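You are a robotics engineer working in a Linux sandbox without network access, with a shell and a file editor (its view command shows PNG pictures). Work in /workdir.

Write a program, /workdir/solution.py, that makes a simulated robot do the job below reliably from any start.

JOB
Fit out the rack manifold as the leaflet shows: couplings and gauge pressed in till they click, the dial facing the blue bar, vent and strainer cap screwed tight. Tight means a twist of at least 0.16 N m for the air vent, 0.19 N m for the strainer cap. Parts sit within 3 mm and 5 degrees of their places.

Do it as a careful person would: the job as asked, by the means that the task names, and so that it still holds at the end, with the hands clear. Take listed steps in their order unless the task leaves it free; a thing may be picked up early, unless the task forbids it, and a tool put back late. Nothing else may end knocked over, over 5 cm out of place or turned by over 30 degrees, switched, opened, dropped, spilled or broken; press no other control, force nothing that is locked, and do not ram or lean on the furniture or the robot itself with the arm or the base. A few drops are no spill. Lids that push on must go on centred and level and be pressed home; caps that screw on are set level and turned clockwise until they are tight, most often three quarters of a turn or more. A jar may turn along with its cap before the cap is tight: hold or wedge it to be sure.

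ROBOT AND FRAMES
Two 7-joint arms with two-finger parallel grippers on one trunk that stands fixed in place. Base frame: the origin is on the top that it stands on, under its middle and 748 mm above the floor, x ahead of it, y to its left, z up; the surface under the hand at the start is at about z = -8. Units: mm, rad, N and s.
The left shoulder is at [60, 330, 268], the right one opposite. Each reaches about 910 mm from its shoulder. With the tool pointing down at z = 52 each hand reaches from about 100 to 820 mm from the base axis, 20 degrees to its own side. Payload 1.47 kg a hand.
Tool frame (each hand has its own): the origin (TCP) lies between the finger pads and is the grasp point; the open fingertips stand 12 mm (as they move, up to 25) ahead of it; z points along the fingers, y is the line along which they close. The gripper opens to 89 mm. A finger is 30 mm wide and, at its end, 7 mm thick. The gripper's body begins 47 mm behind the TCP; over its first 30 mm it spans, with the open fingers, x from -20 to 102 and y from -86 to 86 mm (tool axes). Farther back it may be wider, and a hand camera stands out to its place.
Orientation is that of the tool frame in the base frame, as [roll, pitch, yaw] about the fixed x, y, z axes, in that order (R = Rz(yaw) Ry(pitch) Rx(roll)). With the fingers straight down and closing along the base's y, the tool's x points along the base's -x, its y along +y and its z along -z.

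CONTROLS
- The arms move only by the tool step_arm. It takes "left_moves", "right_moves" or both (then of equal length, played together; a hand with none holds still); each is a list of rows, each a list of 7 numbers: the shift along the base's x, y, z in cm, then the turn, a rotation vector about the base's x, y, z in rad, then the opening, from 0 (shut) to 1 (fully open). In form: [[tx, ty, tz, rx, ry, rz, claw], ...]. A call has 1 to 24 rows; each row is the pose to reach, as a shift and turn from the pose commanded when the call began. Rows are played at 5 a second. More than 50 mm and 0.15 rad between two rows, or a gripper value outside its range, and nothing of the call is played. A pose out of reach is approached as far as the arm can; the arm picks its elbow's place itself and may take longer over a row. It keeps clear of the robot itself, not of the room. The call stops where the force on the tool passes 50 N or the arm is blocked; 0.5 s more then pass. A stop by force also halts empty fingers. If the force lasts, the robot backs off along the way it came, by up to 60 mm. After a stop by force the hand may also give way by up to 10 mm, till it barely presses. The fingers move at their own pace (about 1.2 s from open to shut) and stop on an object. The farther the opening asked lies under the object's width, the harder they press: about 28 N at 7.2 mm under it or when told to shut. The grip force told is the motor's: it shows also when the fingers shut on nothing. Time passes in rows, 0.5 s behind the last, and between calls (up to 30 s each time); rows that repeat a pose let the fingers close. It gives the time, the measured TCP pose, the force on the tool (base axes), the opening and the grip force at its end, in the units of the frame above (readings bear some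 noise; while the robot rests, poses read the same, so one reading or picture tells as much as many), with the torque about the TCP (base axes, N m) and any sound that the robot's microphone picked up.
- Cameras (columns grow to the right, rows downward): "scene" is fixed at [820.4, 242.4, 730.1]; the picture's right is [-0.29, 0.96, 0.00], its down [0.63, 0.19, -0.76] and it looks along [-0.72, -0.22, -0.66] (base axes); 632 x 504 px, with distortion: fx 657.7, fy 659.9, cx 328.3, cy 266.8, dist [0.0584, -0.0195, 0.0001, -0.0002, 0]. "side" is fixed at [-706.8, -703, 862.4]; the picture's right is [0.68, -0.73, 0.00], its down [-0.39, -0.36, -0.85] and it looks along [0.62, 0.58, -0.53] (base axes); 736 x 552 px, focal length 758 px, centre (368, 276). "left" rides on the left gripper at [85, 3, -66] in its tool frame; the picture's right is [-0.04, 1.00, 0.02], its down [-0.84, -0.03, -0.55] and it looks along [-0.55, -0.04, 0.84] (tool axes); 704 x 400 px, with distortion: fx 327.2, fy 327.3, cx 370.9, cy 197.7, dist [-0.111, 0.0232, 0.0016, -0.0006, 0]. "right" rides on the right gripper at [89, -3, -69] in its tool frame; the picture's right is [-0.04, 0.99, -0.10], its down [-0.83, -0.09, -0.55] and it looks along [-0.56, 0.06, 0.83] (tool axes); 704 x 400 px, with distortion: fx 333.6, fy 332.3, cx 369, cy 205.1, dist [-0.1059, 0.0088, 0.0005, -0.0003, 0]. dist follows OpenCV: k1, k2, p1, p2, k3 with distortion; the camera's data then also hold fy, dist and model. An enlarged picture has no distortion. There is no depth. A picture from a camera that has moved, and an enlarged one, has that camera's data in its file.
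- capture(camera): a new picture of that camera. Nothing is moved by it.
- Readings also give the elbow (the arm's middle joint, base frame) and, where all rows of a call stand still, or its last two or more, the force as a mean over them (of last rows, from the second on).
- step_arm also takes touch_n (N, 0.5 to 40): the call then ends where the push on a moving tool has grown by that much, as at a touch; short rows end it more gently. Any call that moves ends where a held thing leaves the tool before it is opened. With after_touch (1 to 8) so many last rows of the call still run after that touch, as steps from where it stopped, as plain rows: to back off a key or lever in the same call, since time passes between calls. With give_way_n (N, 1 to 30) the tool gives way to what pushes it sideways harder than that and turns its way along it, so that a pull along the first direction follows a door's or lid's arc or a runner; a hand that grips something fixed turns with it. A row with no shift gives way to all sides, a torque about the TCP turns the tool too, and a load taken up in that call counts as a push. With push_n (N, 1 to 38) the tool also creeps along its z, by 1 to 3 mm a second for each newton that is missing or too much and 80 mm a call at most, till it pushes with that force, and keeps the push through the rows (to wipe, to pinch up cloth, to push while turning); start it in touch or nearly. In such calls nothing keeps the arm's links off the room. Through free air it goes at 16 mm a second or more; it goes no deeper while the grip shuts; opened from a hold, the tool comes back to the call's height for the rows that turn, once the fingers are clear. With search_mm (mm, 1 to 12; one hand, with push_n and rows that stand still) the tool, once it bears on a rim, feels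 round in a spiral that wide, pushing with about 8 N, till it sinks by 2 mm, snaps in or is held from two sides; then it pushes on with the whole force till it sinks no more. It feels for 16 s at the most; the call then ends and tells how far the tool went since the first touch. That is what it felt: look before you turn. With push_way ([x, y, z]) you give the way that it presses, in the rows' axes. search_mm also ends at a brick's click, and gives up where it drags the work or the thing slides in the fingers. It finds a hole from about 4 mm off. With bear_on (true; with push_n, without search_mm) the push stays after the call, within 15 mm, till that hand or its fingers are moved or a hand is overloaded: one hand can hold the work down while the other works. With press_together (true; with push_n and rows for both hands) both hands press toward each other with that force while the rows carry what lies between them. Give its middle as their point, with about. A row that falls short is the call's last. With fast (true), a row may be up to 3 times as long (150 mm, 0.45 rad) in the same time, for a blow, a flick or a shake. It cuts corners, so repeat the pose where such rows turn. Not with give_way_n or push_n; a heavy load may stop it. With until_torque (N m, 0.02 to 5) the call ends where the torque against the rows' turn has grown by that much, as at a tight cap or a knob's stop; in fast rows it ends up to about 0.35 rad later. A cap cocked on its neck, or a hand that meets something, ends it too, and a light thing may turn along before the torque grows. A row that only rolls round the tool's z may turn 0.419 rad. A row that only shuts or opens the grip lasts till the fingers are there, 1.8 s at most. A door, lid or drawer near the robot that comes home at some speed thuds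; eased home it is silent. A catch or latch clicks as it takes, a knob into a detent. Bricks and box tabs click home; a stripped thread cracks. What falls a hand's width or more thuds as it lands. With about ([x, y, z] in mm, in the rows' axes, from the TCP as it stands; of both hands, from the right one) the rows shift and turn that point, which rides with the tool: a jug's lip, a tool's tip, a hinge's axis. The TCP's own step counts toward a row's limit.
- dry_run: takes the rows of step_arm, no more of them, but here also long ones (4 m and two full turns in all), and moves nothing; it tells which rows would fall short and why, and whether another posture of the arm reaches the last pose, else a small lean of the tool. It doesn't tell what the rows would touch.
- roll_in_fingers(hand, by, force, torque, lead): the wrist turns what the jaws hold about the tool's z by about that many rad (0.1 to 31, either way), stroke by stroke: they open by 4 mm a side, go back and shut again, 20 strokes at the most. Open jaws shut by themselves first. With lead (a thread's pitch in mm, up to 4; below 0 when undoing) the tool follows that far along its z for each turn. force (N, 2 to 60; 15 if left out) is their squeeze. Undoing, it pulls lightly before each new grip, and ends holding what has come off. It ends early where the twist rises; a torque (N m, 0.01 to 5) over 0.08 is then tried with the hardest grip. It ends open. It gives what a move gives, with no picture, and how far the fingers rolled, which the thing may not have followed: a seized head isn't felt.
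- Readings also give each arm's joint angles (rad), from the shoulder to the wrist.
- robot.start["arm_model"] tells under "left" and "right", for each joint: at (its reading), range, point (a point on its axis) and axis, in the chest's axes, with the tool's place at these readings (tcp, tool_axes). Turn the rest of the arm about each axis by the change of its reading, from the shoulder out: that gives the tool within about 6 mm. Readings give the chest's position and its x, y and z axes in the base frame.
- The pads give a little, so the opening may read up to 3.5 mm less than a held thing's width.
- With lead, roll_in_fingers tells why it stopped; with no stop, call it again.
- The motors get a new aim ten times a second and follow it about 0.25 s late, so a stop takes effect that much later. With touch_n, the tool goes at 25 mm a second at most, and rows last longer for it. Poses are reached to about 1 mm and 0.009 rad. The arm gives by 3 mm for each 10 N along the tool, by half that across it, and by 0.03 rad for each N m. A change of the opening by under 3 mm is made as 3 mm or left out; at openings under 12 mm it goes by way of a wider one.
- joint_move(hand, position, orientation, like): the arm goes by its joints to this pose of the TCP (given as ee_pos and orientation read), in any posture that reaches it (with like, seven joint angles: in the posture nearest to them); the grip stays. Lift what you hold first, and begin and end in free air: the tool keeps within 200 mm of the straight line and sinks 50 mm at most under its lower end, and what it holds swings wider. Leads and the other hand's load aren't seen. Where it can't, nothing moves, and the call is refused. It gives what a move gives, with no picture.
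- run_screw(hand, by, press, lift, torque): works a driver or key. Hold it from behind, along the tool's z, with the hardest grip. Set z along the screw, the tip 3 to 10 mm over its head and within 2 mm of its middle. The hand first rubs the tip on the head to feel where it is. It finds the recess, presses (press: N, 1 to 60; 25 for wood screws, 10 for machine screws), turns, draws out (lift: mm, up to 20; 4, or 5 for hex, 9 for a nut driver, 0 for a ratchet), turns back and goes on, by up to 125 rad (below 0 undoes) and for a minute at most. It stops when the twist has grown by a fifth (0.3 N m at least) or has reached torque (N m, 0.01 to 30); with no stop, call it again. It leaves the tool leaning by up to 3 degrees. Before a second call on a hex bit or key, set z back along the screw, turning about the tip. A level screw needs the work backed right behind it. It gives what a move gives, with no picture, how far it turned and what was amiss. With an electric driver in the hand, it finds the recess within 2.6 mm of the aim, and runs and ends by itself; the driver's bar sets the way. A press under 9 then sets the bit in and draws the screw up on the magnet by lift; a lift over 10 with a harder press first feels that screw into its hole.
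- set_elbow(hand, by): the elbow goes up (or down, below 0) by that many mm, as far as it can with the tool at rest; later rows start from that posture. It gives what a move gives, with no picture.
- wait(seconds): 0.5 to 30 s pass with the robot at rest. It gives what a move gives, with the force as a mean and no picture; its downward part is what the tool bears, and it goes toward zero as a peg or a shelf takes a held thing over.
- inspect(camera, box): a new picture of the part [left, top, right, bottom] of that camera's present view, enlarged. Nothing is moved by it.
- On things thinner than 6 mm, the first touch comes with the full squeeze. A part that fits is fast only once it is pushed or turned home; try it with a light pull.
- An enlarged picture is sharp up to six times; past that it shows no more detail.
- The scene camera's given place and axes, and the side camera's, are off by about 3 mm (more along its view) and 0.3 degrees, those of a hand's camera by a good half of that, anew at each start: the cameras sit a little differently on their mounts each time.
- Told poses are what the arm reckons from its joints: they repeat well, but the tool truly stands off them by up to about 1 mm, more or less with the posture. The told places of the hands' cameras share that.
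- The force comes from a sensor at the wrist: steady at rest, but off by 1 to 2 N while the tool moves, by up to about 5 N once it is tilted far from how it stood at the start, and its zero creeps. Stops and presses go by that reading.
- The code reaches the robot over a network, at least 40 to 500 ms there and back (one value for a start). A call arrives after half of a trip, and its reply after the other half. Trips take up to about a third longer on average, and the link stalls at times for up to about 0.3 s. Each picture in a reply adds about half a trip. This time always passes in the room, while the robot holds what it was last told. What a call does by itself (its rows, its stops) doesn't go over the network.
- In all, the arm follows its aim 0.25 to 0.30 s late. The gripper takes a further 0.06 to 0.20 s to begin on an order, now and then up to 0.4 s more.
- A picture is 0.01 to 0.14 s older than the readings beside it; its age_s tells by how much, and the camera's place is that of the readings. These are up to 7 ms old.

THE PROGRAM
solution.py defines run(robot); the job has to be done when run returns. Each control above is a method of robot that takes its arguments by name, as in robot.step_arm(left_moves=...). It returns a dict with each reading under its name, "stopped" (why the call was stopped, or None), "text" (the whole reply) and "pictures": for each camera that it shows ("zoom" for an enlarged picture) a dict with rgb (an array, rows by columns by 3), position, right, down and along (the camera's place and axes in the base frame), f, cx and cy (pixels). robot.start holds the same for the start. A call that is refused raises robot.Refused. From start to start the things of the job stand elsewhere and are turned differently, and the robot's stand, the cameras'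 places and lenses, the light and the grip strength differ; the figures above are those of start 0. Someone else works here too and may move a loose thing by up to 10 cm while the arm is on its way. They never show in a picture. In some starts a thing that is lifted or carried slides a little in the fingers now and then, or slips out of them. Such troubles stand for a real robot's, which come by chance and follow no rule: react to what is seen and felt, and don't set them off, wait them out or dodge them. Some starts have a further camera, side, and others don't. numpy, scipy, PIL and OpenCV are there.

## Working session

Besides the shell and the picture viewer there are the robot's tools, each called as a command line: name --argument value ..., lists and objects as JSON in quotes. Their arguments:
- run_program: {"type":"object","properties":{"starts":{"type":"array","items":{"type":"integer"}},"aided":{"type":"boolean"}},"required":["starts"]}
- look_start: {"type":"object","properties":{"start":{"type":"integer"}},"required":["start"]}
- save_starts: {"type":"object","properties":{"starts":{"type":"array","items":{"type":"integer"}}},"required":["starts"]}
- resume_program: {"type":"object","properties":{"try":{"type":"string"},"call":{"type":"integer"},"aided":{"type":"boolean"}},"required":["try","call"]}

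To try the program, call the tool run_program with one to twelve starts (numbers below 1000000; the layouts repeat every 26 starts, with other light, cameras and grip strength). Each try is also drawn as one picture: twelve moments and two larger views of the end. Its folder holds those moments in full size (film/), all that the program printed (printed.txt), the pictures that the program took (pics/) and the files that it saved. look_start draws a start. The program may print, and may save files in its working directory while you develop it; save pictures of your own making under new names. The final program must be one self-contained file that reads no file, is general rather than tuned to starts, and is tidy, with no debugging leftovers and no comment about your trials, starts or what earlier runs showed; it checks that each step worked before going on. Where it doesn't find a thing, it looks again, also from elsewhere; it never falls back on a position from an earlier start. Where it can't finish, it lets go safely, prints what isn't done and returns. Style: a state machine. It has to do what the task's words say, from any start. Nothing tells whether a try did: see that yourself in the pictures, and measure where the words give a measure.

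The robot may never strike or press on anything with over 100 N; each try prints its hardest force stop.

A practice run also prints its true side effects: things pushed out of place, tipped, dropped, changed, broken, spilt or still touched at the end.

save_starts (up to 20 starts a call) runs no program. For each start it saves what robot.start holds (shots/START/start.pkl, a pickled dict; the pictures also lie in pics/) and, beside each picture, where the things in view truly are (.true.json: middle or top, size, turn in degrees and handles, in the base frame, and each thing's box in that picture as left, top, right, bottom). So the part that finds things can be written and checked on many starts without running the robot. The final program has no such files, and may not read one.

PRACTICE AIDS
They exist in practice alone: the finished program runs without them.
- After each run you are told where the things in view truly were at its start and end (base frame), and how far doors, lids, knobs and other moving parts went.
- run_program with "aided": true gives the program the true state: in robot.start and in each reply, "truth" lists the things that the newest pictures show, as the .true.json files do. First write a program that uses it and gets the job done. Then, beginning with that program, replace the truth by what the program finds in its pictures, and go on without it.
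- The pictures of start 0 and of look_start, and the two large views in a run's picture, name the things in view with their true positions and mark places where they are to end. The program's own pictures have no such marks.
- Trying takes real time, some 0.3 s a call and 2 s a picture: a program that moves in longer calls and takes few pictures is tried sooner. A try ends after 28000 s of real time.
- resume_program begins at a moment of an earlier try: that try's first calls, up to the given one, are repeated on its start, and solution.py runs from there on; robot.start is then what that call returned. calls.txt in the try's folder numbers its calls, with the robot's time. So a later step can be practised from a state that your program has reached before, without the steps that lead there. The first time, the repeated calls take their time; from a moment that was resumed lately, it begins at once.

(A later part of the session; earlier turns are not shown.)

```bash
cd /workdir && cat src/30_view.py src/40_rig.py src/50_plan.py
```

```text
# ----------------------------------------------------------------------------
# Pictures
# ----------------------------------------------------------------------------
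USUAL_BENCH_TONES = (-0.5, -0.08, 4.95)


def ramp(value, low, high):
    """Rises from 0 at `low` to 1 at `high` (or falls, where `high` is the smaller)."""
    return np.clip((value - low) / (high - low), 0, 1)


def sample(image, pixels, outside=0.0):
    return ndimage.map_coordinates(image, [pixels[..., 1], pixels[..., 0]], order=1, cval=outside)


def disc(radius):
    return cv2.getStructuringElement(cv2.MORPH_ELLIPSE, (2 * radius + 1,) * 2)


def lattice(low, high, pitch, height):
    """Level grid of places; its rows run along x, its columns along y."""
    x, y = np.meshgrid(np.arange(low[0], high[0], pitch), np.arange(low[1], high[1], pitch), indexing="ij")
    return np.stack([x, y, np.full_like(x, height)], -1)


class View:
    """A picture and the camera that took it."""

    def __init__(self, picture, camera, correction):
        self.camera = camera
        self.rgb = np.ascontiguousarray(picture["rgb"], np.uint8)
        axes = np.stack([picture["right"], picture["down"], picture["along"]], 1)
        self.told = pose_of(Rotation.from_matrix(axes).as_matrix(), picture["position"])
        self.pose = self.told @ correction
        self.focal = np.array([picture["f"], picture.get("fy", picture["f"])], float)
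        self.middle = np.array([picture["cx"], picture["cy"]]) - 0.5
        self.distortion = np.array(picture.get("dist", np.zeros(5)), float)
        self.size = np.array(self.rgb.shape[1::-1])
        self.robot_balls = np.empty((0, 4))
        self.bench_tones = USUAL_BENCH_TONES

    @property
    def eye(self):
        return self.pose[:3, 3]

    def depth(self, points):
        return (points - self.eye) @ self.pose[:3, 2]

    def project(self, points):
        local = (np.asarray(points, float) - self.eye) @ self.pose[:3, :3]
        x, y = np.moveaxis(local[..., :2] / np.maximum(local[..., 2:], 1), -1, 0)
        if self.distortion.any():
            k1, k2, p1, p2, k3 = self.distortion
            r2 = np.minimum(x * x + y * y, 3)
            grow = 1 + r2 * (k1 + r2 * (k2 + r2 * k3))
            skew = 2 * np.clip(p1 * y + p2 * x, -0.02, 0.02)
            x, y = x * (grow + skew) + p2 * r2, y * (grow + skew) + p1 * r2
        return np.stack([x, y], -1) * self.focal + self.middle

    def shows(self, points, border=0):
        pixels = self.project(points)
        return ((pixels >= border) & (pixels <= self.size - 1 - border)).all(-1) & (self.depth(points) > 20)

    def rays(self, pixels):
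        flat = ((np.asarray(pixels, float) - self.middle) / self.focal).reshape(-1, 1, 2)
        flat = cv2.undistortPointsIter(flat, np.eye(3), self.distortion, None, None, (cv2.TERM_CRITERIA_COUNT, 9, 0))
        flat = flat.reshape(np.shape(pixels))
        return flat @ self.pose[:3, :2].T + self.pose[:3, 2]

    def on_level(self, pixels, height):
        rays = self.rays(pixels)
        return self.eye + rays * (height - self.eye[2]) / np.minimum(rays[..., 2:], -1e-3)

    def flat(self, image, places, outside=0.0):
        """The values of an image of this view at a grid of places."""
        pixels = self.project(places).astype(np.float32)
        pixels[self.depth(places) < 20] = -9
        return cv2.remap(image, pixels, None, cv2.INTER_LINEAR, borderValue=outside)

    @cached_property
    def grey(self):
        return self.rgb.mean(2, dtype=np.float32)

    def tones(self):
        """Logarithms of red over green, of blue over green, and of green."""
        red, green, blue = np.moveaxis(np.log(cv2.GaussianBlur(self.rgb + np.float32(12), (0, 0), 0.5)), -1, 0)
        return red - green, blue - green, green

    @cached_property
    def colours(self):
        """For each colour, how much each pixel is of it, from 0 to 255."""
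        warm, cool, light = self.tones()
        bench_warm, bench_cool, bench_light = self.bench_tones
        lit = ramp(light + np.maximum(np.maximum(warm, cool), 0) - bench_light, -1.2, -0.9)
        red = lit * ramp(warm - np.abs(cool), 0.3, 0.7)
        blue = lit * ramp(cool - bench_cool, 0.1, 0.25) * ramp(cool - warm - bench_cool + bench_warm, 0.1, 0.45)
        green = lit * ramp(cool - bench_cool, -0.12, -0.26) * ramp(warm, -0.15, -0.3)
        brass = lit * ramp(cool - bench_cool / 2, -0.22, -0.42) * ramp(warm, -0.3, -0.15) * (1 - red)
        dull = np.maximum(1 - red - blue - green - brass, 0)
        bench = lit * dull * ramp(warm / bench_warm, 0.35, 0.65)
        nearby = cv2.blur(bench * (light - bench_light), (121, 121)) / (cv2.blur(bench, (121, 121)) + 0.02)
        dark = (dull - bench) * ramp(light - bench_light - nearby, -0.1, -0.3)
        shares = {"red": red, "blue": blue, "green": green, "brass": brass, "bench": bench, "dark": dark,
                  "grey": dull - bench, "any": 1 - bench}
        return {name: np.uint8(255 * share) for name, share in shares.items()}


class Cover:
    """Where known things, given as solids with their colours, and the robot stand in a picture."""

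    def __init__(self, view, coloured_solids, bench):
        step = 3
        rays = view.rays(np.stack(np.meshgrid(*(np.arange(0, side, step) for side in view.size)), -1))
        ways = unit(rays).astype(np.float32)
        depth = np.full(rays.shape[:2], np.inf, np.float32)
        front = np.full(rays.shape[:2], "", "U5")

        def sighted(centre, radius):
            offset = np.float32(centre - view.eye)
            if norm(offset) < radius:
                return np.nonzero(depth)
            return np.nonzero(ways @ offset > np.sqrt(offset @ offset - radius ** 2))

        def enter(where, depths, colour):
            front[tuple(index[depths < depth[where]] for index in where)] = colour
            depth[where] = np.minimum(depth[where], depths)

        def spread(image, shrink):
            return shrink(image, 2, origin=-1).repeat(step, 0).repeat(step, 1)[:view.size[1], :view.size[0]]

        for solid, colour in coloured_solids:
            where = sighted(solid.centre, norm(solid.extent))
            depths = solid.hit(view.eye, rays[where])
            depths[depths * np.minimum(rays[where][:, 2], -1e-6) < bench - 1 - view.eye[2]] = np.inf
            enter(where, depths, colour or "any")
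        for ball in view.robot_balls + [0, 0, 0, 2.5]:
            if norm(ball[:3] - view.eye) > ball[3] + 10 and view.depth(ball[:3]) > -ball[3]:
                enter(sighted(ball[:3], ball[3]), view.depth(ball[:3]), "any")
        self.depth = spread(depth, ndimage.minimum_filter)
        # For each colour, where the known things may show it themselves.
        self.explains = {name: np.isfinite(self.depth) for name in ("grey", "dark", "any")}
        for name in ("red", "blue", "green", "brass"):
            self.explains[name] = spread((front == name) | (front == "any"), ndimage.maximum_filter)


def bench_tones(views, places):
    """The tones of the blue-green bench top as one camera renders it, from places where most is bare."""
    tones = np.concatenate([np.transpose([sample(tone, view.project(places[view.shows(places)]))
                                          for tone in view.tones()]) for view in views])
    tones = tones[(tones[:, 0] < -0.12) & (tones[:, 2] > 4.1)]
    return np.median(tones, 0) if len(tones) > 50 else USUAL_BENCH_TONES
# ----------------------------------------------------------------------------
# The robot's controls
# ----------------------------------------------------------------------------
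class Setback(Exception):
    """A step did not work as it should."""


class Refusal(Setback):
    """The robot did not take a call."""


def rows_through(start, goals, step=30.0, swing=0.12):
    """Poses, at most `step` mm and `swing` rad apart, that lead straight from goal to goal."""
    poses = []
    for goal in goals:
        shift, spin = (goal - start)[:3, 3], turn_between(start, goal)
        count = max(1, int(np.ceil(max(norm(shift) / step, norm(spin) / swing))))
        poses += [shifted(turned(start, spin * k / count), shift * k / count) for k in range(1, count + 1)]
        start = goal
    return poses


class Rig:
    """Sends the calls and keeps the latest readings and the commanded poses."""

    def __init__(self, robot):
        self.robot = robot
        self.readings = dict(robot.start)
        chest_axes = Rotation.from_matrix(np.array(self.readings["chest axes"]).T).as_matrix()
        chest = pose_of(chest_axes, self.readings["chest position"])
        self.arms = {hand: Arm(self.readings["arm_model"][hand], chest) for hand in HANDS}
        self.aim = {hand: self.pose(hand) for hand in HANDS}
        self.jaws = {hand: self.opening(hand) for hand in HANDS}
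        self.lenses = dict(self.readings["pictures"])
        for camera in HANDS + ("scene",):
            if camera not in self.lenses:
                self.lenses[camera] = robot.capture(camera=camera)["pictures"][camera]
        self.corrections = {camera: np.eye(4) for camera in self.lenses}
        self.bench_tones = {camera: USUAL_BENCH_TONES for camera in self.lenses}
        self.mounts = {hand: inverse(self.pose(hand)) @ View(self.lenses[hand], hand, np.eye(4)).told
                       for hand in HANDS}
        self.sounds = []

    def pose(self, hand):
        axes = Rotation.from_euler("xyz", self.readings[hand + "_orientation"]).as_matrix()
        return pose_of(axes, self.readings[hand + "_ee_pos"])

    def height(self, hand):
        return self.readings[hand + "_ee_pos"][2]

    def joints(self, hand):
        return np.array(self.readings[hand + "_joint angles"])

    def opening(self, hand):
        return self.readings[hand + "_width"]

    def force(self, hand):
        return np.array(self.readings[hand + "_force"])

    def torque(self, hand):
        return np.array(self.readings[hand + "_ft_torque"])

    def balls(self, hand):
        """Balls (x, y, z, radius) that cover an arm and its hand as they stand."""
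        arm = self.arms[hand]
        centres, radii = arm.link_balls(*arm.chain(self.joints(hand)[None])[:2])
        tool = np.vstack([palm_balls(self.mounts[hand]), finger_balls(self.opening(hand))])
        return np.vstack([np.c_[centres[0], radii], np.c_[carry(self.pose(hand), tool[:, :3]), tool[:, 3]]])

    def call(self, control, **arguments):
        try:
            reply = getattr(self.robot, control)(**arguments)
        except self.robot.Refused as refusal:
            raise Refusal(f"{control} was refused: {refusal}") from None
        self.readings.update(reply)
        if reply.get("heard"):
            self.sounds.append(str(reply["heard"]))
        DBG.call(self, control, arguments, reply)  #DBG
        return reply

    def follow(self, hand, poses, **options):
        """Moves through the poses, one a row. Tells whether the move was stopped on its way."""
        claw = float(np.clip(self.jaws[hand] / FULL_OPENING, 0, 1))
        for first in range(0, len(poses), 24):
            start, part = self.aim[hand], poses[first:first + 24]
            rows = [[*((pose - start)[:3, 3] / 10).tolist(), *turn_between(start, pose).tolist(), claw]
                    for pose in part]
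            reply = self.call("step_arm", **{hand + "_moves": rows}, **options)
            short = any("out of reach" in key for key in reply)
            self.aim[hand] = self.pose(hand) if reply["stopped"] or short else part[-1]
            if reply["stopped"]:
                return True
            if short and norm((self.pose(hand) - part[-1])[:3, 3]) > 2:
                raise Setback(f"the {hand} arm fell short of its pose")
        return False

    def glide(self, hand, goal, step=30.0, swing=0.12, rest=0, **options):
        """Moves straight to a pose. Tells whether the move was stopped on its way."""
        return self.follow(hand, rows_through(self.aim[hand], [goal], step, swing) + [goal] * rest, **options)

    def move(self, hand, goal, step=30.0, rest=0):
        """Moves straight to a pose through free air."""
        if self.glide(hand, goal, step, rest=rest):
            raise Setback(f"the {hand} arm was stopped on its way")

    def rise(self, hand, by, step=30.0):
        self.move(hand, shifted(self.aim[hand], by * UP), step)

    def set_jaws(self, hand, opening):
        self.jaws[hand] = min(opening, FULL_OPENING)
        self.follow(hand, [self.aim[hand]] * 3)

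    def swing(self, hand, joints, goal):
        """Moves by the joints to a pose, in the posture nearest to the given one."""
        angles = Rotation.from_matrix(goal[:3, :3]).as_euler("xyz")
        reply = self.call("joint_move", hand=hand, position=goal[:3, 3].tolist(), orientation=angles.tolist(),
                          like=joints.tolist())
        self.aim[hand] = self.pose(hand) if reply["stopped"] else goal
        if reply["stopped"]:
            raise Setback(f"the {hand} arm was stopped: {reply['stopped']}")

    def bear(self, hand, push, zero, contact):
        """Shifts the aim so that the tool bears straight down on `contact` with `push` N and no side force."""
        missing = push * UP - (self.force(hand) - zero)
        lever = (contact - self.pose(hand)[:3, 3]) / 1000
        change = -self.arms[hand].compliance(self.joints(hand)) @ np.r_[missing, np.cross(lever, missing)]
        return self.glide(hand, shifted(turned(self.aim[hand], change[3:]), change[:3]), step=2.5, rest=2)

    def view_of(self, picture, camera):
        view = View(picture, camera, self.corrections[camera])
        view.robot_balls = np.vstack([self.balls(hand) for hand in HANDS])
        view.bench_tones = self.bench_tones[camera]
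        return view

    def look(self, camera):
        view = self.view_of(self.call("capture", camera=camera)["pictures"][camera], camera)
        DBG.view(view)  #DBG
        return view

    def blind_view(self, camera):
        """The camera's present geometry, without a new picture."""
        view = self.view_of(self.lenses[camera], camera)
        if camera in HANDS:
            view.pose = self.pose(camera) @ self.mounts[camera] @ self.corrections[camera]
        return view

    def zoom(self, camera, points, border):
        """An enlarged picture that shows the points and `border` mm around them."""
        whole, points = self.blind_view(camera), np.atleast_2d(points)
        pixels = whole.project(points)
        spare = (border * whole.focal[0] / np.maximum(whole.depth(points), 20))[:, None]
        low = np.clip((pixels - spare).min(0), 0, whole.size - 16)
        high = np.clip((pixels + spare).max(0) + 1, low + 16, whole.size)
        box = [int(value) for value in (*low, *high)]
        view = self.view_of(self.call("inspect", camera=camera, box=box)["pictures"]["zoom"], camera)
        DBG.view(view)  #DBG
        return view


# ----------------------------------------------------------------------------
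# Planning of clear postures and ways
# ----------------------------------------------------------------------------
TRAVEL_GAP = 10.0


class NoWay(Setback):
    """No clear way was found; nothing has moved."""


def ball_gap(centres, radii, other_centres, other_radii):
    squares = ((centres ** 2).sum(-1)[..., :, None] + (other_centres ** 2).sum(-1)[..., None, :]
               - 2 * centres @ np.swapaxes(other_centres, -1, -2))
    return (np.sqrt(np.maximum(squares, 0)) - radii[:, None] - other_radii).min((-1, -2))


class Planner:
    """Plans for one arm, with its jaws at a given opening and perhaps a load, among given solids."""

    def __init__(self, rig, hand, solids, opening=None, load=None, other_parked=False):
        self.rig, self.hand, self.arm, self.solids = rig, hand, rig.arms[hand], solids
        opening = max(rig.opening(hand), rig.jaws[hand]) if opening is None else opening
        palm = palm_balls(rig.mounts[hand]) + [0, 0, 0, 3]
        load = np.empty((0, 4)) if load is None else load
        self.tool = np.vstack([palm, finger_balls(opening), load])
        fingers = [(0, side * (opening / 2 + out), tip_reach(opening) - back, 20)
                   for side in (-1, 1) for out, back in ((4, 12), (30, 65))]
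        self.rough_tool = np.vstack([palm[8:], fingers, load])
        self.columns = [Drum(arm.shoulder * [1, 1, 0], arm.shoulder, 70) for arm in rig.arms.values()]
        partner = rig.arms[other(hand)]
        posture = park_posture(partner) if other_parked else rig.joints(other(hand))
        points, directions, tool = partner.chain(posture[None])
        centres, radii = partner.link_balls(points, directions)
        self.partner = (np.vstack([centres[0], carry(tool[0], [[20, 0, -110], [0, 0, -30]])]), np.r_[radii, 100, 90])

    @staticmethod
    def placed(poses, balls):
        return balls[:, :3] @ np.swapaxes(poses[:, :3, :3], 1, 2) + poses[:, None, :3, 3]

    def tool_gap(self, poses, enough=20.0):
        """Gap between the hand alone and the room, for each pose."""
        return clearance(self.solids, self.placed(poses, self.tool), self.tool[:, 3], enough)

    def gap(self, joints):
        """Gap between the whole arm and everything else, for each posture."""
        points, directions, poses = self.arm.chain(joints)
        links, link_radii = self.arm.link_balls(points, directions)
        outer = np.concatenate([links[:, 11:], self.placed(poses, self.rough_tool)], 1)
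        radii = np.r_[link_radii[11:], self.rough_tool[:, 3]]
        own = np.min([clearance(self.columns, outer, radii, 20.0),
                      ball_gap(outer[:, 2:], radii[2:], links[:, :6], link_radii[:6]) - 18,
                      ball_gap(outer[:, 8:], radii[8:], links[:, 9:12], link_radii[9:12]) - 10,
                      ball_gap(outer, radii, *self.partner) - 14,
                      ball_gap(links[:, 5:11], link_radii[5:11], *self.partner) - 14], 0)
        room = np.minimum(self.tool_gap(poses), clearance(self.solids, links[:, 5:], link_radii[5:] + 10, 20.0))
        return np.where(own > 0, room, np.minimum(room, own))

    def trace(self, joints, ways):
        """Follows ways (one a row, each a series of poses) from postures.

        Gives the postures at their ends and the least gap on each; below 0 where the arm cannot follow.
        """
        joints, least = joints.copy(), np.full(len(joints), np.inf)
        for k in range(ways.shape[1]):
            rows = np.flatnonzero(least > 0)
            if not len(rows):
                break
            found, reached = self.arm.solve(ways[rows, k], joints[rows])
            smooth = reached & (self.arm.room(found) > JOINT_MARGIN) & (np.abs(found - joints[rows]).max(1) < 0.7)
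            joints[rows] = found
            least[rows] = np.minimum(least[rows], np.where(smooth, self.gap(found), -1))
        return joints, least

    def reach(self, poses, lift=0.0):
        """Clear postures that come straight down by `lift` onto the poses.

        Gives the index of the pose, the posture above it and a cost, one entry a posture.
        """
        poses = np.asarray(poses).reshape(-1, 4, 4)
        nothing = np.empty(0, int), np.empty((0, 7)), np.empty(0)
        clear = np.flatnonzero(self.tool_gap(poses, 1.0) > 0) if len(poses) else []
        if not len(clear):
            return nothing
        index, joints = self.arm.postures(poses[clear])
        if not len(index):
            return nothing
        gap = self.gap(joints)
        index, joints, gap = clear[index[gap > 0]], joints[gap > 0], gap[gap > 0]
        cost = self.arm.strain(joints) + 2 * ramp(gap, 6, 0)
        if lift and len(index):
            ways = np.repeat(poses[index, None], 4, 1)
            ways[:, :, 2, 3] += lift * np.array([0.15, 0.4, 0.7, 1])
            joints, least = self.trace(joints, ways)
            index, joints, cost = index[least > 0], joints[least > 0], cost[least > 0]
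        if not len(index):
            return nothing
        free = self.gap(joints) > 0.5 * TRAVEL_GAP
        return index[free], joints[free], np.maximum(cost, self.arm.strain(joints))[free]

    def effort(self, joints):
        """A cost for the way from the present posture."""
        return 0.12 * norm((joints - self.rig.joints(self.hand)) * [1, 1, 1, 1, 0.8, 0.8, 0.5])

    def raised(self, joints):
        """Postures with the tool ever higher above where `joints` has it."""
        pose, found = self.arm.chain(joints[None])[2][0], [joints]
        for height in (50, 120, 200, 280):
            posture, reached = self.arm.solve(shifted(pose, height * UP)[None], found[-1][None])
            if not reached[0]:
                break
            found.append(posture[0])
        return found[1:]

    def way(self, goal):
        """Postures that lead from the present one to `goal`, joined by straight lines in joint space."""
        start = self.rig.joints(self.hand)
        ends = np.array([start, goal])
        end_gaps = self.gap(ends)
        upright = []
        for place, joints in zip(self.arm.chain(ends)[2][:, :3, 3], ends):
            swing = self.arm.sense * heading(place - self.arm.shoulder)
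            upright += [[swing, -0.25, 0, 1.75, roll, 1.55, joints[6]] for roll in (0, joints[4])]
        nodes = np.array([start, goal, *self.raised(start), *self.raised(goal), *upright])
        chance = np.random.default_rng(0)
        checked = {}
        for extra in (0, 40, 80, 120):
            share = chance.random((extra, 1))
            strewn = (nodes[chance.integers(len(nodes), size=extra)] * share
                      + nodes[chance.integers(len(nodes), size=extra)] * (1 - share) + chance.normal(0, 0.3, (extra, 7)))
            fresh = strewn if extra else nodes[2:]
            fresh = fresh[(self.arm.room(fresh) > JOINT_MARGIN) & (self.gap(fresh) > TRAVEL_GAP)]
            nodes = np.vstack([nodes if extra else ends, fresh])
            route = self.shortest_clear_route(nodes, end_gaps, checked)
            if route:
                return list(nodes[route[1:]])
        raise NoWay(f"no clear way for the {self.hand} arm")

    def shortest_clear_route(self, nodes, end_gaps, checked):
        """The shortest route from node 0 to node 1; an edge is checked only once a route would use it."""
        lengths = norm((nodes[:, None] - nodes) * [1, 1, 1, 1, 0.6, 0.6, 0.3]) + 0.4
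        for _ in range(150):
            for (a, b), clear in checked.items():
                if not clear:
                    lengths[a, b] = lengths[b, a] = np.inf
            before = dijkstra(lengths, indices=0, return_predecessors=True)[1]
            if before[1] < 0:
                return None
            route = [1]
            while route[0]:
                route.insert(0, int(before[route[0]]))
            for a, b in zip(route, route[1:]):
                if (a, b) not in checked:
                    span = np.abs(nodes[b] - nodes[a]).max()
                    share = np.linspace(0, 1, int(span / 0.03) + 2)
                    need = np.full(len(share), TRAVEL_GAP)
                    for node, distance in ((a, share * span), (b, (1 - share) * span)):
                        if node < 2:
                            need = np.minimum(need, end_gaps[node] - 1 + 15 * distance)
                    checked[a, b] = (self.gap(nodes[a] + share[:, None] * (nodes[b] - nodes[a])) >= need).all()
                if not checked[a, b]:
                    break
            else:
                return route
        return None

    def legs(self, start, goal):
        """Cuts a line in joint space into legs on which the tool keeps near a straight line."""
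        share = np.linspace(0, 1, 13)[:, None]
        places = self.arm.chain(start + share * (goal - start))[2][:, :3, 3]
        bow = norm(places - (places[0] + share * (places[-1] - places[0]))).max()
        dip = places[[0, -1], 2].min() - places[:, 2].min()
        if bow < 150 and dip < 35 and np.abs(goal - start).max() < 2.4:
            return [goal]
        middle = (start + goal) / 2
        return self.legs(start, middle) + self.legs(middle, goal)

    def steer(self, goal, pose):
        """Leads the tool row by row along the line to a posture, leaving the elbow to the robot."""
        start = self.rig.joints(self.hand)
        share = np.linspace(0, 1, int(np.abs(goal - start).sum() / 0.1) + 2)[1:, None]
        poses = list(self.arm.chain(start + share * (goal - start))[2])
        if self.rig.follow(self.hand, rows_through(self.rig.aim[self.hand], poses[:-1] + [pose])):
            raise Setback(f"the {self.hand} arm was stopped on its way")

    def travel(self, goal, pose=None):
        """Brings the arm to the posture `goal` (and the tool exactly to `pose`) on a clear way."""
        for _ in range(5):
            stops = [self.rig.joints(self.hand)] + self.way(goal)
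            legs = [leg for a, b in zip(stops, stops[1:]) for leg in self.legs(a, b)]
            ends = list(self.arm.chain(np.array(legs))[2])
            ends[-1] = ends[-1] if pose is None else pose
            for leg, end in zip(legs, ends):
                try:
                    self.rig.swing(self.hand, leg, end)
                except Refusal:
                    DBG.log("refused", leg.round(2))  #DBG
                    self.steer(leg, end)
                if leg is legs[-1]:
                    return
                if np.abs(self.rig.joints(self.hand) - leg).max() > 0.35:
                    DBG.log("posture off", (self.rig.joints(self.hand) - leg).round(2), leg.round(2))  #DBG
                    break
        raise Setback(f"the {self.hand} arm does not take the planned posture")


def park_posture(arm):
    """High up and turned outward, away from the work and from the other arm."""
    return np.array([arm.sense * np.sign(arm.shoulder[1]) * 2.3, -0.1, 0, 1.3, 0, 1.9, 0])
```

```bash
cd /workdir && cat src/60_manifold.py src/65_parts.py
```

```text
# ----------------------------------------------------------------------------
# The manifold
# ----------------------------------------------------------------------------
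# Its frame lies on the bench: x runs along the bars toward the gauge's end, y toward the red bar.
# Each port: the middle and the radius of its mouth, at scale 1.
PORTS = {
    "red 1": (-100, 30, 60.5, 6.7), "red 2": (-50, 30, 60.5, 6.7), "red 3": (0, 30, 60.5, 6.7),
    "blue 1": (-100, -30, 60.5, 6.7), "blue 2": (-50, -30, 60.5, 6.7), "blue 3": (0, -30, 60.5, 6.7),
    "vent": (136, -30, 60.5, 6.1), "gauge": (104.3, 30, 60.5, 6.7), "well": (68, -30, 81.2, 13.0),
}


class Manifold:
    def __init__(self, x, y, z, yaw, scale):
        self.numbers = np.array([x, y, z, yaw, scale], float)
        self.pose, self.scale = pose_of(turn(yaw * UP), [x, y, z]), scale

    def at(self, points):
        return carry(self.pose, np.asarray(points, float) * self.scale)

    def mouth(self, port):
        return self.at(PORTS["well" if port in ("strainer", "cap") else port][:3])

    def coloured_solids(self):
        """The bars with their end caps, straps, feet and bosses, and the two holders that belong to it."""
        boxes = []
        for colour, v in (("red", 30), ("blue", -30)):
            boxes += [((-127, v - 18, 38), (163, v + 18, 44), "grey"), ((-127, v - 18, 0), (163, v + 18, 38), colour),
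                      ((-138, v - 19, 0), (-127, v + 19, 45), colour), ((163, v - 19, 0), (174, v + 19, 45), colour)]
        for u in (-76, 34):
            boxes += [((u - 5, -50, 0), (u + 5, 50, 46), "grey"), ((u - 11, -71, 0), (u + 11, 71, 9), "dark")]
        solids = [(Box(self.pose, *np.multiply(corners, self.scale)), colour) for *corners, colour in boxes]
        for name, (u, v, top, _) in PORTS.items():
            radius = self.scale * (17 if name == "well" else 12.5)
            solids.append((Drum(self.at([u, v, 30]), self.at([u, v, top]), radius), "grey"))
        for middle, half in (((-280, -19.5, 0), (73, 46, 16)), ((304, 30, 0), (60, 23, 16))):
            half = np.multiply(half, self.scale)
            solids.append((Box(self.pose, middle - half, middle + half), "dark"))
        return solids


def dark_spots(view, height):
    """Places on a level plane where the picture shows a small dark hole in a bright rim."""
    pitch = 1.25
    corners = view.on_level(view.size * [[0, 0], [1, 0], [0, 1], [1, 1]], height)[:, :2]
    low, high = (np.clip(bound, [-100, -850], [1050, 850]) for bound in (corners.min(0), corners.max(0)))
    if (high - low).min() < 100:
        return np.empty((0, 2))
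    places = lattice(low, high, pitch, height)
    grey = np.log(view.flat(view.grey, places, 255) + 25)
    rim = cv2.morphologyEx(grey, cv2.MORPH_CLOSE, disc(7))
    _, _, stats, centres = cv2.connectedComponentsWithStats(((rim - grey > 0.7) & (rim > 4.7)).astype(np.uint8))
    width, length, area = stats[:, 2:].T * [[pitch], [pitch], [pitch ** 2]]
    good = (np.minimum(width, length) > 7) & (np.maximum(width, length) < 19) & (area > 0.58 * width * length)
    return low + centres[good, ::-1] * pitch


def find_manifold(view, bench):
    """The manifold whose pattern of ports and end caps fits the picture best, and how well it does."""
    height = bench + PORTS["vent"][2]
    spots = dark_spots(view, height) @ [1, 1j]
    model = np.array([complex(u, v) for name, (u, v, _, _) in PORTS.items() if name != "well"])
    a, b = np.nonzero(~np.eye(len(spots), dtype=bool))
    warm, cool, _ = view.tones()
    red, blue = ramp(warm - np.maximum(cool, 0), 0.4, 0.7), ramp(cool, 0.2, 0.4) * ramp(cool - warm, 0.3, 0.6)
    best, best_score = None, 0.0
    for first, second in ((0, 5), (2, 3), (1, 7), (4, 6)):
        factor = (spots[b] - spots[a]) / (model[second] - model[first])
        fits = np.abs(np.abs(factor) - 1.03) < 0.14
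        for origin, stretch in zip((spots[a] - factor * model[first])[fits], factor[fits]):
            misses = np.abs((origin + stretch * model)[:, None] - spots).min(1)
            if (misses < 5).sum() < 5:
                continue
            guess = Manifold(origin.real, origin.imag, height - PORTS["vent"][2] * abs(stretch),
                             np.angle(stretch), abs(stretch))
            score = ramp(misses, 7, 3).sum()
            for shown, v in ((red, 30), (blue, -30)):
                for u in (-134, 171):
                    cap = guess.at([(u + du, v + dv, 45) for du in (-3, 0, 3) for dv in (-8, 8)])
                    score += sample(shown, view.project(cap)).max()
            if score > best_score:
                best, best_score = guess, score
    return best, best_score


def fit_circle(points):
    """Centre, radius and spread of a circle through level points; strays count little."""
    weights = np.ones(len(points))
    for _ in range(5):
        terms = np.c_[2 * points, np.ones(len(points))] * weights[:, None]
        *centre, rest = np.linalg.lstsq(terms, (points ** 2).sum(1) * weights, rcond=None)[0]
        radius = np.sqrt(max(rest + np.dot(centre, centre), 0))
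        misses = np.abs(norm(points - centre) - radius)
        weights = 1 / (1 + (misses / (0.1 + 2 * np.median(misses))) ** 2)
    return np.array(centre), radius, np.percentile(misses, 80)


def see_mouth(view, manifold, port):
    """Where the picture shows the middle of an empty port's mouth, on the mouth's level; or None."""
    centre, radius = manifold.mouth(port), PORTS[port][3] * manifold.scale
    ways = np.array([level(angle) for angle in around(36)])
    steps = np.linspace(0, radius + 7, 60)
    if not view.shows(centre + ways * (radius + 2), 2).all() or unit(view.eye - centre)[2] < 0.6:
        return None
    for _ in range(3):
        rays = sample(view.grey, view.project(centre + ways[:, None] * steps[:, None]))
        dark, bright = np.percentile(rays[:, steps < radius], 25), np.median(rays.max(1))
        edge = dark + 0.3 * (bright - dark)
        first = (rays > edge).argmax(1)
        rows = np.flatnonzero(first)
        if bright < 1.8 * dark + 20 or len(rows) < 27:
            return None
        before, after = rays[rows, first[rows] - 1], rays[rows, first[rows]]
        reach = steps[1] * (first[rows] - (after - edge) / (after - before))
        shift, found, spread = fit_circle(ways[rows, :2] * reach[:, None])
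        centre = centre + [*shift, 0]
    grain = view.depth(centre) / view.focal[0]
    good = abs(found - radius) < 0.8 + 0.8 * grain and spread < 0.2 + 0.25 * grain
    DBG.note("mouth", port=port, r=found / manifold.scale, spread=spread, grain=grain, good=good)  #DBG
    return centre if good and norm(centre - manifold.mouth(port)) < 7 else None


def correction_of(numbers):
    return pose_of(turn(numbers[3:]), numbers[:3])


def adjust(manifold, views, glimpses):
    """Fits the manifold and the true seat of each camera to the mouths that the pictures show.

    `glimpses` holds, for some views, the manifold as that view alone suggests it.
    Corrects the views; gives the manifold and the correction of each camera.
    """
    cameras = sorted({view.camera for view in views})
    doubt = np.array([[1.2, 1.2, 1.8, 0.003, 0.003, 0.003]]) * [[1 if camera in HANDS else 2] for camera in cameras]
    corrections = {}
    for _ in range(2):
        sights = []
        for view in views:
            seen = {port: see_mouth(view, glimpses.get(view, manifold), port) for port in PORTS}
            seen = {port: place for port, place in seen.items() if place is not None}
            if len(seen) >= 3:
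                sights.append((view, np.array([PORTS[port][:3] for port in seen]),
                               unit(carry(inverse(view.pose), list(seen.values())))))

        def misfit(numbers):
            guess, seats = Manifold(*numbers[:5]), numbers[5:].reshape(-1, 6)
            rows = [seats.ravel(), (numbers[:5] - manifold.numbers) / [20, 20, 20, 0.1, 0.1]]
            for view, mouths, rays in sights:
                k = cameras.index(view.camera)
                local = carry(inverse(view.told @ correction_of(seats[k] * doubt[k])), guess.at(mouths))
                miss = local - rays * norm(local)[:, None]
                noise = 0.12 + 0.25 * local[:, 2].mean() / view.focal[0]
                rows += [(miss - miss.mean(0)).ravel() / noise, miss.mean(0) / (0.15 + 0.001 * norm(local).mean())]
                view.miss = miss @ view.told[:3, :3].T; view.mouths = mouths  #DBG
            return np.concatenate(rows)

        start = np.r_[manifold.numbers, np.zeros(doubt.size)]
        numbers = least_squares(misfit, start, loss="soft_l1", f_scale=1.5, x_scale="jac", max_nfev=15).x
        manifold, glimpses = Manifold(*numbers[:5]), {}
        corrections = dict(zip(cameras, map(correction_of, numbers[5:].reshape(-1, 6) * doubt)))
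        for view in views:
            view.pose = view.told @ corrections[view.camera]
    return manifold, corrections
# ----------------------------------------------------------------------------
# The parts
# ----------------------------------------------------------------------------
# A part's frame lies at the end that goes into the port, with z along the part; a lying part has x upward.
@dataclass(frozen=True)
class Kind:
    """A kind of part. Lengths are in mm at the manifold's scale 1."""
    name: str
    sections: tuple  # from, to, radius and colour of each; the first is the one that it is spotted by
    side_grip: tuple  # for the lying part: where along it the pads' middle takes it, and its width there
    top_grip: tuple  # for the standing part: how far down the fingertips go, and its width there
    entry: float  # how deep it goes into its port without force
    rests: tuple = ("lying", "standing")  # how it can rest on the bench, the likeliest first
    head: tuple = ()  # place, radius and thickness of a round head whose faces look along x

    @property
    def length(self):
        return self.head[0] + self.head[1] if self.head else max(high for _, high, _, _ in self.sections)

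    @property
    def girth(self):
        """Height of the lying part's axis."""
        return self.head[2] / 2 if self.head else max(radius for _, _, radius, _ in self.sections)


def coupling(colour):
    sections = ((27.5, 53.8, 10.9, colour), (0, 12.2, 6.3, "grey"), (12.2, 17.8, 10.8, "grey"),
                (17.8, 27.5, 9, "grey"), (50, 53.9, 7, None))
    return Kind(f"{colour} coupling", sections, (41, 21.8), (32, 21.8), 6.4)


RED, BLUE = coupling("red"), coupling("blue")
VENT = Kind("air vent", ((8, 42.2, 12, "brass"), (0, 8, 5.6, "brass"), (31, 42.2, 13.1, "brass"),
                         (42.2, 50, 4.6, "any")), (34, 26), (24, 26), 4.5)
STRAINER = Kind("strainer", ((31.5, 36.4, 11.4, "green"), (0, 31.5, 11.2, "any"), (36.4, 47.2, 4.5, "green")),
                (33, 22.8), (38.5, 9), 34, ("standing", "lying"))
CAP = Kind("strainer cap", ((-1.5, 23.7, 20.7, "dark"),), (14, 41.4), (8, 41.4), 2.5, ("standing", "lying"))
GAUGE = Kind("gauge", ((12, 33, 7.4, "brass"), (0, 12, 6.3, "grey"), (12, 18.8, 9.6, "brass")),
             (56, 44.2), (50, 20.9), 11.4, head=(54.4, 22.1, 20.9))
# The leaflet's steps, in their order.
STEPS = {"red 1": RED, "red 2": RED, "red 3": RED, "blue 1": BLUE, "blue 2": BLUE, "blue 3": BLUE,
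         "strainer": STRAINER, "cap": CAP, "vent": VENT, "gauge": GAUGE}


class Part:
    def __init__(self, kind, scale, pose):
        self.kind, self.scale, self.pose = kind, scale, pose

    def at(self, along):
        return self.pose[:3, 3] + along * self.scale * self.pose[:3, 2]

    @property
    def centre(self):
        return self.at(self.kind.length / 2)

    @property
    def rest(self):
        return "standing" if self.pose[2, 2] > 0.7 else "lying"

    def placed(self, pose):
        return Part(self.kind, self.scale, pose)

    def coloured_solids(self, spare=0.0):
        """Its solids, each with its colour; with None where it mirrors the bench or merges with its shadow."""
        ends = spare / self.scale
        solids = [(Drum(self.at(low - ends), self.at(high + ends), radius * self.scale + spare), colour)
                  for low, high, radius, colour in self.kind.sections]
        if self.kind.head:
            place, radius, thickness = self.kind.head
            faces, rim = ("grey", None) if self.rest == "lying" else (None, "grey")
            for colour, out in ((faces, 0.1), (rim, -0.1)):
                half = (thickness / 2 * self.scale + spare + out) * self.pose[:3, 0]
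                head = Drum(self.at(place) - half, self.at(place) + half, radius * self.scale + spare - out)
                solids.append((head, colour))
        return solids

    def solids(self, spare=0.0):
        return [solid for solid, _ in self.coloured_solids(spare)]

    def balls(self):
        """Balls (x, y, z, radius) that roughly fill it."""
        kind = self.kind
        radius = min(kind.girth, kind.length / 2) - 1
        if kind.head or kind.girth > kind.length / 2:
            middle, reach = kind.head[:2] if kind.head else (kind.length / 2, kind.girth)
            ring = (reach - radius) * np.array([level(angle) for angle in around(8)])
            balls = [(*offset, radius) for offset in (ring[:, ::-1] if kind.head else ring) + middle * UP]
        else:
            balls = [(0, 0, along, radius) for along in np.linspace(21, kind.length - radius - 1, 4)]
        if kind.length > 30:
            balls += [(0, 0, 6, 5), (0, 0, 21, 8)]
        balls = np.array(balls) * self.scale
        return np.c_[carry(self.pose, balls[:, :3]), balls[:, 3]]

    def collides_with(self, part):
        balls = part.balls()
        return clearance(self.solids(), balls[:, :3], balls[:, 3]) < -4


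def resting(kind, scale, rest, place, angle, along):
    """A part at rest on the bench, with its point `along` straight above `place`."""
    if rest == "standing":
        return Part(kind, scale, pose_of(turn(angle * UP), place))
    foot = place + scale * (kind.girth * UP - along * level(angle))
    return Part(kind, scale, pose_of(axes_from(level(angle), UP), foot))


class Patch:
    """A square of a picture around a place, in which parts are drawn and compared with what it shows."""

    def __init__(self, view, cover, centre, reach, pitch):
        self.view, self.pitch = view, pitch
        self.step = pitch * view.focal[0] / view.depth(centre)
        half = int(reach / pitch)
        self.corner = view.project(centre) - half * self.step
        self.pixels = self.corner + self.step * np.indices((2 * half + 1,) * 2).T
        self.rays = view.rays(self.pixels)
        column, row = np.moveaxis(np.clip(self.pixels.round(), 0, view.size - 1).astype(int), -1, 0)
        inside = ((self.pixels >= 0) & (self.pixels <= view.size - 1)).all(-1)
        self.cover = np.where(inside, cover.depth[row, column], 0)
        self.explained = {name: mask[row, column] for name, mask in cover.explains.items()}
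        self.shown = {}

    def colour(self, name):
        if name not in self.shown:
            self.shown[name] = sample(self.view.colours[name], self.pixels) / 255
        return self.shown[name]

    def draw(self, part):
        """The part's depth at each point of the patch, and where it shows each of its colours."""
        solids, colours = zip(*part.coloured_solids())
        depths = np.array([solid.hit(self.view.eye, self.rays) for solid in solids])
        depth, front = depths.min(0), depths.argmin(0)
        return depth, {name: np.isfinite(depth) & (np.array(colours) == name)[front] for name in colours if name}

    def gain(self, part):
        """The area (square mm) that only the part explains, less the area where it is contradicted."""
        depth, drawn = self.draw(part)
        total = 0.0
        for name, mask in drawn.items():
            votes = np.minimum(2 * self.colour(name) - 1, np.where(self.explained[name], 0.15, 1))
            total += votes[mask & (depth < self.cover)].sum() * (0.3 if name == "any" else 1)
        return total * self.pitch ** 2

    def judge(self, part):
        """The share of the part that is in view, how well its colours match, and how much clutter surrounds it."""
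        depth, drawn = self.draw(part)
        seen, body = depth < self.cover, np.isfinite(depth)
        matches = [self.colour(name)[mask & seen].mean() + 0.2 * (name == "grey") for name, mask in drawn.items()
                   if (mask & seen).sum() > (0.5 if name == "any" else 0.12) * seen.sum()]
        away = ndimage.distance_transform_edt(~body) * self.pitch - 1.5 * self.pitch / self.step
        ring = (away > 1) & (away < 7)
        free = ring & np.isinf(self.cover)
        clutter = self.colour("any")[free].sum() / max(free.sum(), 0.5 * ring.sum(), 1)
        return seen.sum() / max(body.sum(), 1), min(matches, default=0.0), clutter

    def fit(self, part, move, doubt):
        """The part moved to where it matches best. `move` makes a pose of numbers, each good to about `doubt`."""
        depth, drawn = self.draw(part)
        body = np.isfinite(depth)
        if not body.any():
            return part
        away, nearest = ndimage.distance_transform_edt(~body, return_indices=True)
        depth = depth[tuple(nearest)]
        coloured = np.any(list(drawn.values()), 0)[tuple(nearest)]
        weight = ramp(ndimage.gaussian_filter(coloured * 1.0, 1.4), 0.75, 1)
        used = (away < 5) & (weight > 0) & ~ndimage.binary_dilation(self.cover < depth, iterations=2)
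        anchors = carry(inverse(part.pose), self.view.eye + self.rays[used] * depth[used, None])
        layers = [(ndimage.gaussian_filter(self.colour(name), 1.4),
                   ndimage.gaussian_filter(mask * 1.0, np.hypot(1.4, 0.6 / self.step))[used],
                   (weight * (mask | ~self.explained[name]))[used]) for name, mask in drawn.items()]

        def misfit(numbers):
            places = (self.view.project(carry(move(part, numbers * doubt), anchors)) - self.corner) / self.step
            return np.concatenate([(sample(shown, places) - wanted) * share for shown, wanted, share in layers]
                                  + [0.3 * numbers])

        numbers = least_squares(misfit, np.zeros(len(doubt)), method="lm", ftol=1e-3, xtol=1e-3, max_nfev=40).x
        return part.placed(move(part, numbers * doubt))


def slide_on_bench(part, numbers):
    return shifted(turned(part.pose, numbers[2] * UP, part.centre), [*numbers[:2], 0])


def patch_for(view, cover, part, pitch):
    slant = norm(part.centre - view.eye) / view.depth(part.centre)
    reach = 1.1 * slant * part.scale * np.hypot(part.kind.length / 2, part.kind.girth)
    return Patch(view, cover, part.centre, reach + 8 + 4 * pitch, pitch)


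def blots(view, cover, colour, area, bench):
    """The middles (pixels) of the unexplained blots of a colour that are very roughly of an area."""
    mask = ((view.colours[colour] > 127) & ~cover.explains[colour]).astype(np.uint8)
    _, _, stats, centres = cv2.connectedComponentsWithStats(cv2.morphologyEx(mask, cv2.MORPH_OPEN, disc(1)))
    places = view.on_level(centres, bench)
    shares = stats[:, 4] * (view.depth(places) / view.focal[0]) ** 2 / area
    return centres[(shares > 0.15) & (shares < 4) & (norm(places) < 1100)]


def spot_parts(view, cover, kind, scale, bench):
    """Guesses at parts of a kind: for each blot of its colour, the best pose for each way to rest."""
    low, high, radius, colour = kind.sections[0]
    marks = [(colour, (low + high) / 2, 2 * radius * max(high - low, 2 * radius), kind.rests)]
    if kind.head:
        marks.append(("grey", kind.head[0], 2 * kind.head[1] * kind.head[2], ["standing"]))
    for colour, along, area, rests in marks:
        for pixel in blots(view, cover, colour, area, bench):
            patch = Patch(view, cover, view.on_level(pixel, bench + 15), 75, 2.5)
            if (patch.colour("any") * np.isinf(patch.cover)).mean() > 0.45:
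                continue
            for rest in rests:
                angles = around(18) if rest == "lying" else around(6) / 2 if kind.head else [0]
                heights = [kind.girth] if rest == "lying" else [along] if kind.head else [along, high]
                places = [view.on_level(pixel, bench + height * scale) - height * scale * UP for height in heights]
                best = max((resting(kind, scale, rest, place, angle, along) for angle in angles for place in places),
                           key=patch.gain)
                if patch.gain(best) > (300 if colour in ("grey", "dark") else 0):
                    yield best


def confirm_part(view, cover, part, fixtures):
    """The part fitted to a picture, or None if the picture does not bear it out."""
    grain = view.depth(part.centre) / view.focal[0]
    doubt = np.array([5, 5, 0.3 if part.rest == "lying" or part.kind.head else 0])
    for pitch in (2.2, 1.2, 0.7)[:2 if grain > 0.8 else 3]:
        patch = patch_for(view, cover, part, pitch)
        part = patch.fit(part, slide_on_bench, doubt)
    (in_view, match, clutter), gain, balls = patch.judge(part), patch.gain(part), part.balls()
    overlap = -clearance(fixtures, balls[:, :3], balls[:, 3])
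    part.marks = in_view, match, clutter, gain, overlap  #DBG
    if DBG.off == "all": print("      ", view.n, part.kind.name, part.rest, part.centre, np.array(part.marks))  #DBG
    plain = in_view > 0.45 and match > 0.55 and clutter < 0.3 and gain > (400 if part.kind in (CAP, GAUGE) else 100)
    return part if plain and overlap < 2 + 1.5 * grain else None


def support(part, sights):
    """How well the pictures (each a view and its cover) bear a part out: the sum of their gains, and its match."""
    gains, matches = [], []
    for view, cover in sights:
        if view.shows(part.centre):
            patch = patch_for(view, cover, part, 1.5)
            in_view, match, _ = patch.judge(part)
            gains.append(patch.gain(part))
            matches += [match] if in_view > 0.6 else []
    return sum(gains), np.mean(matches) if matches else None
```

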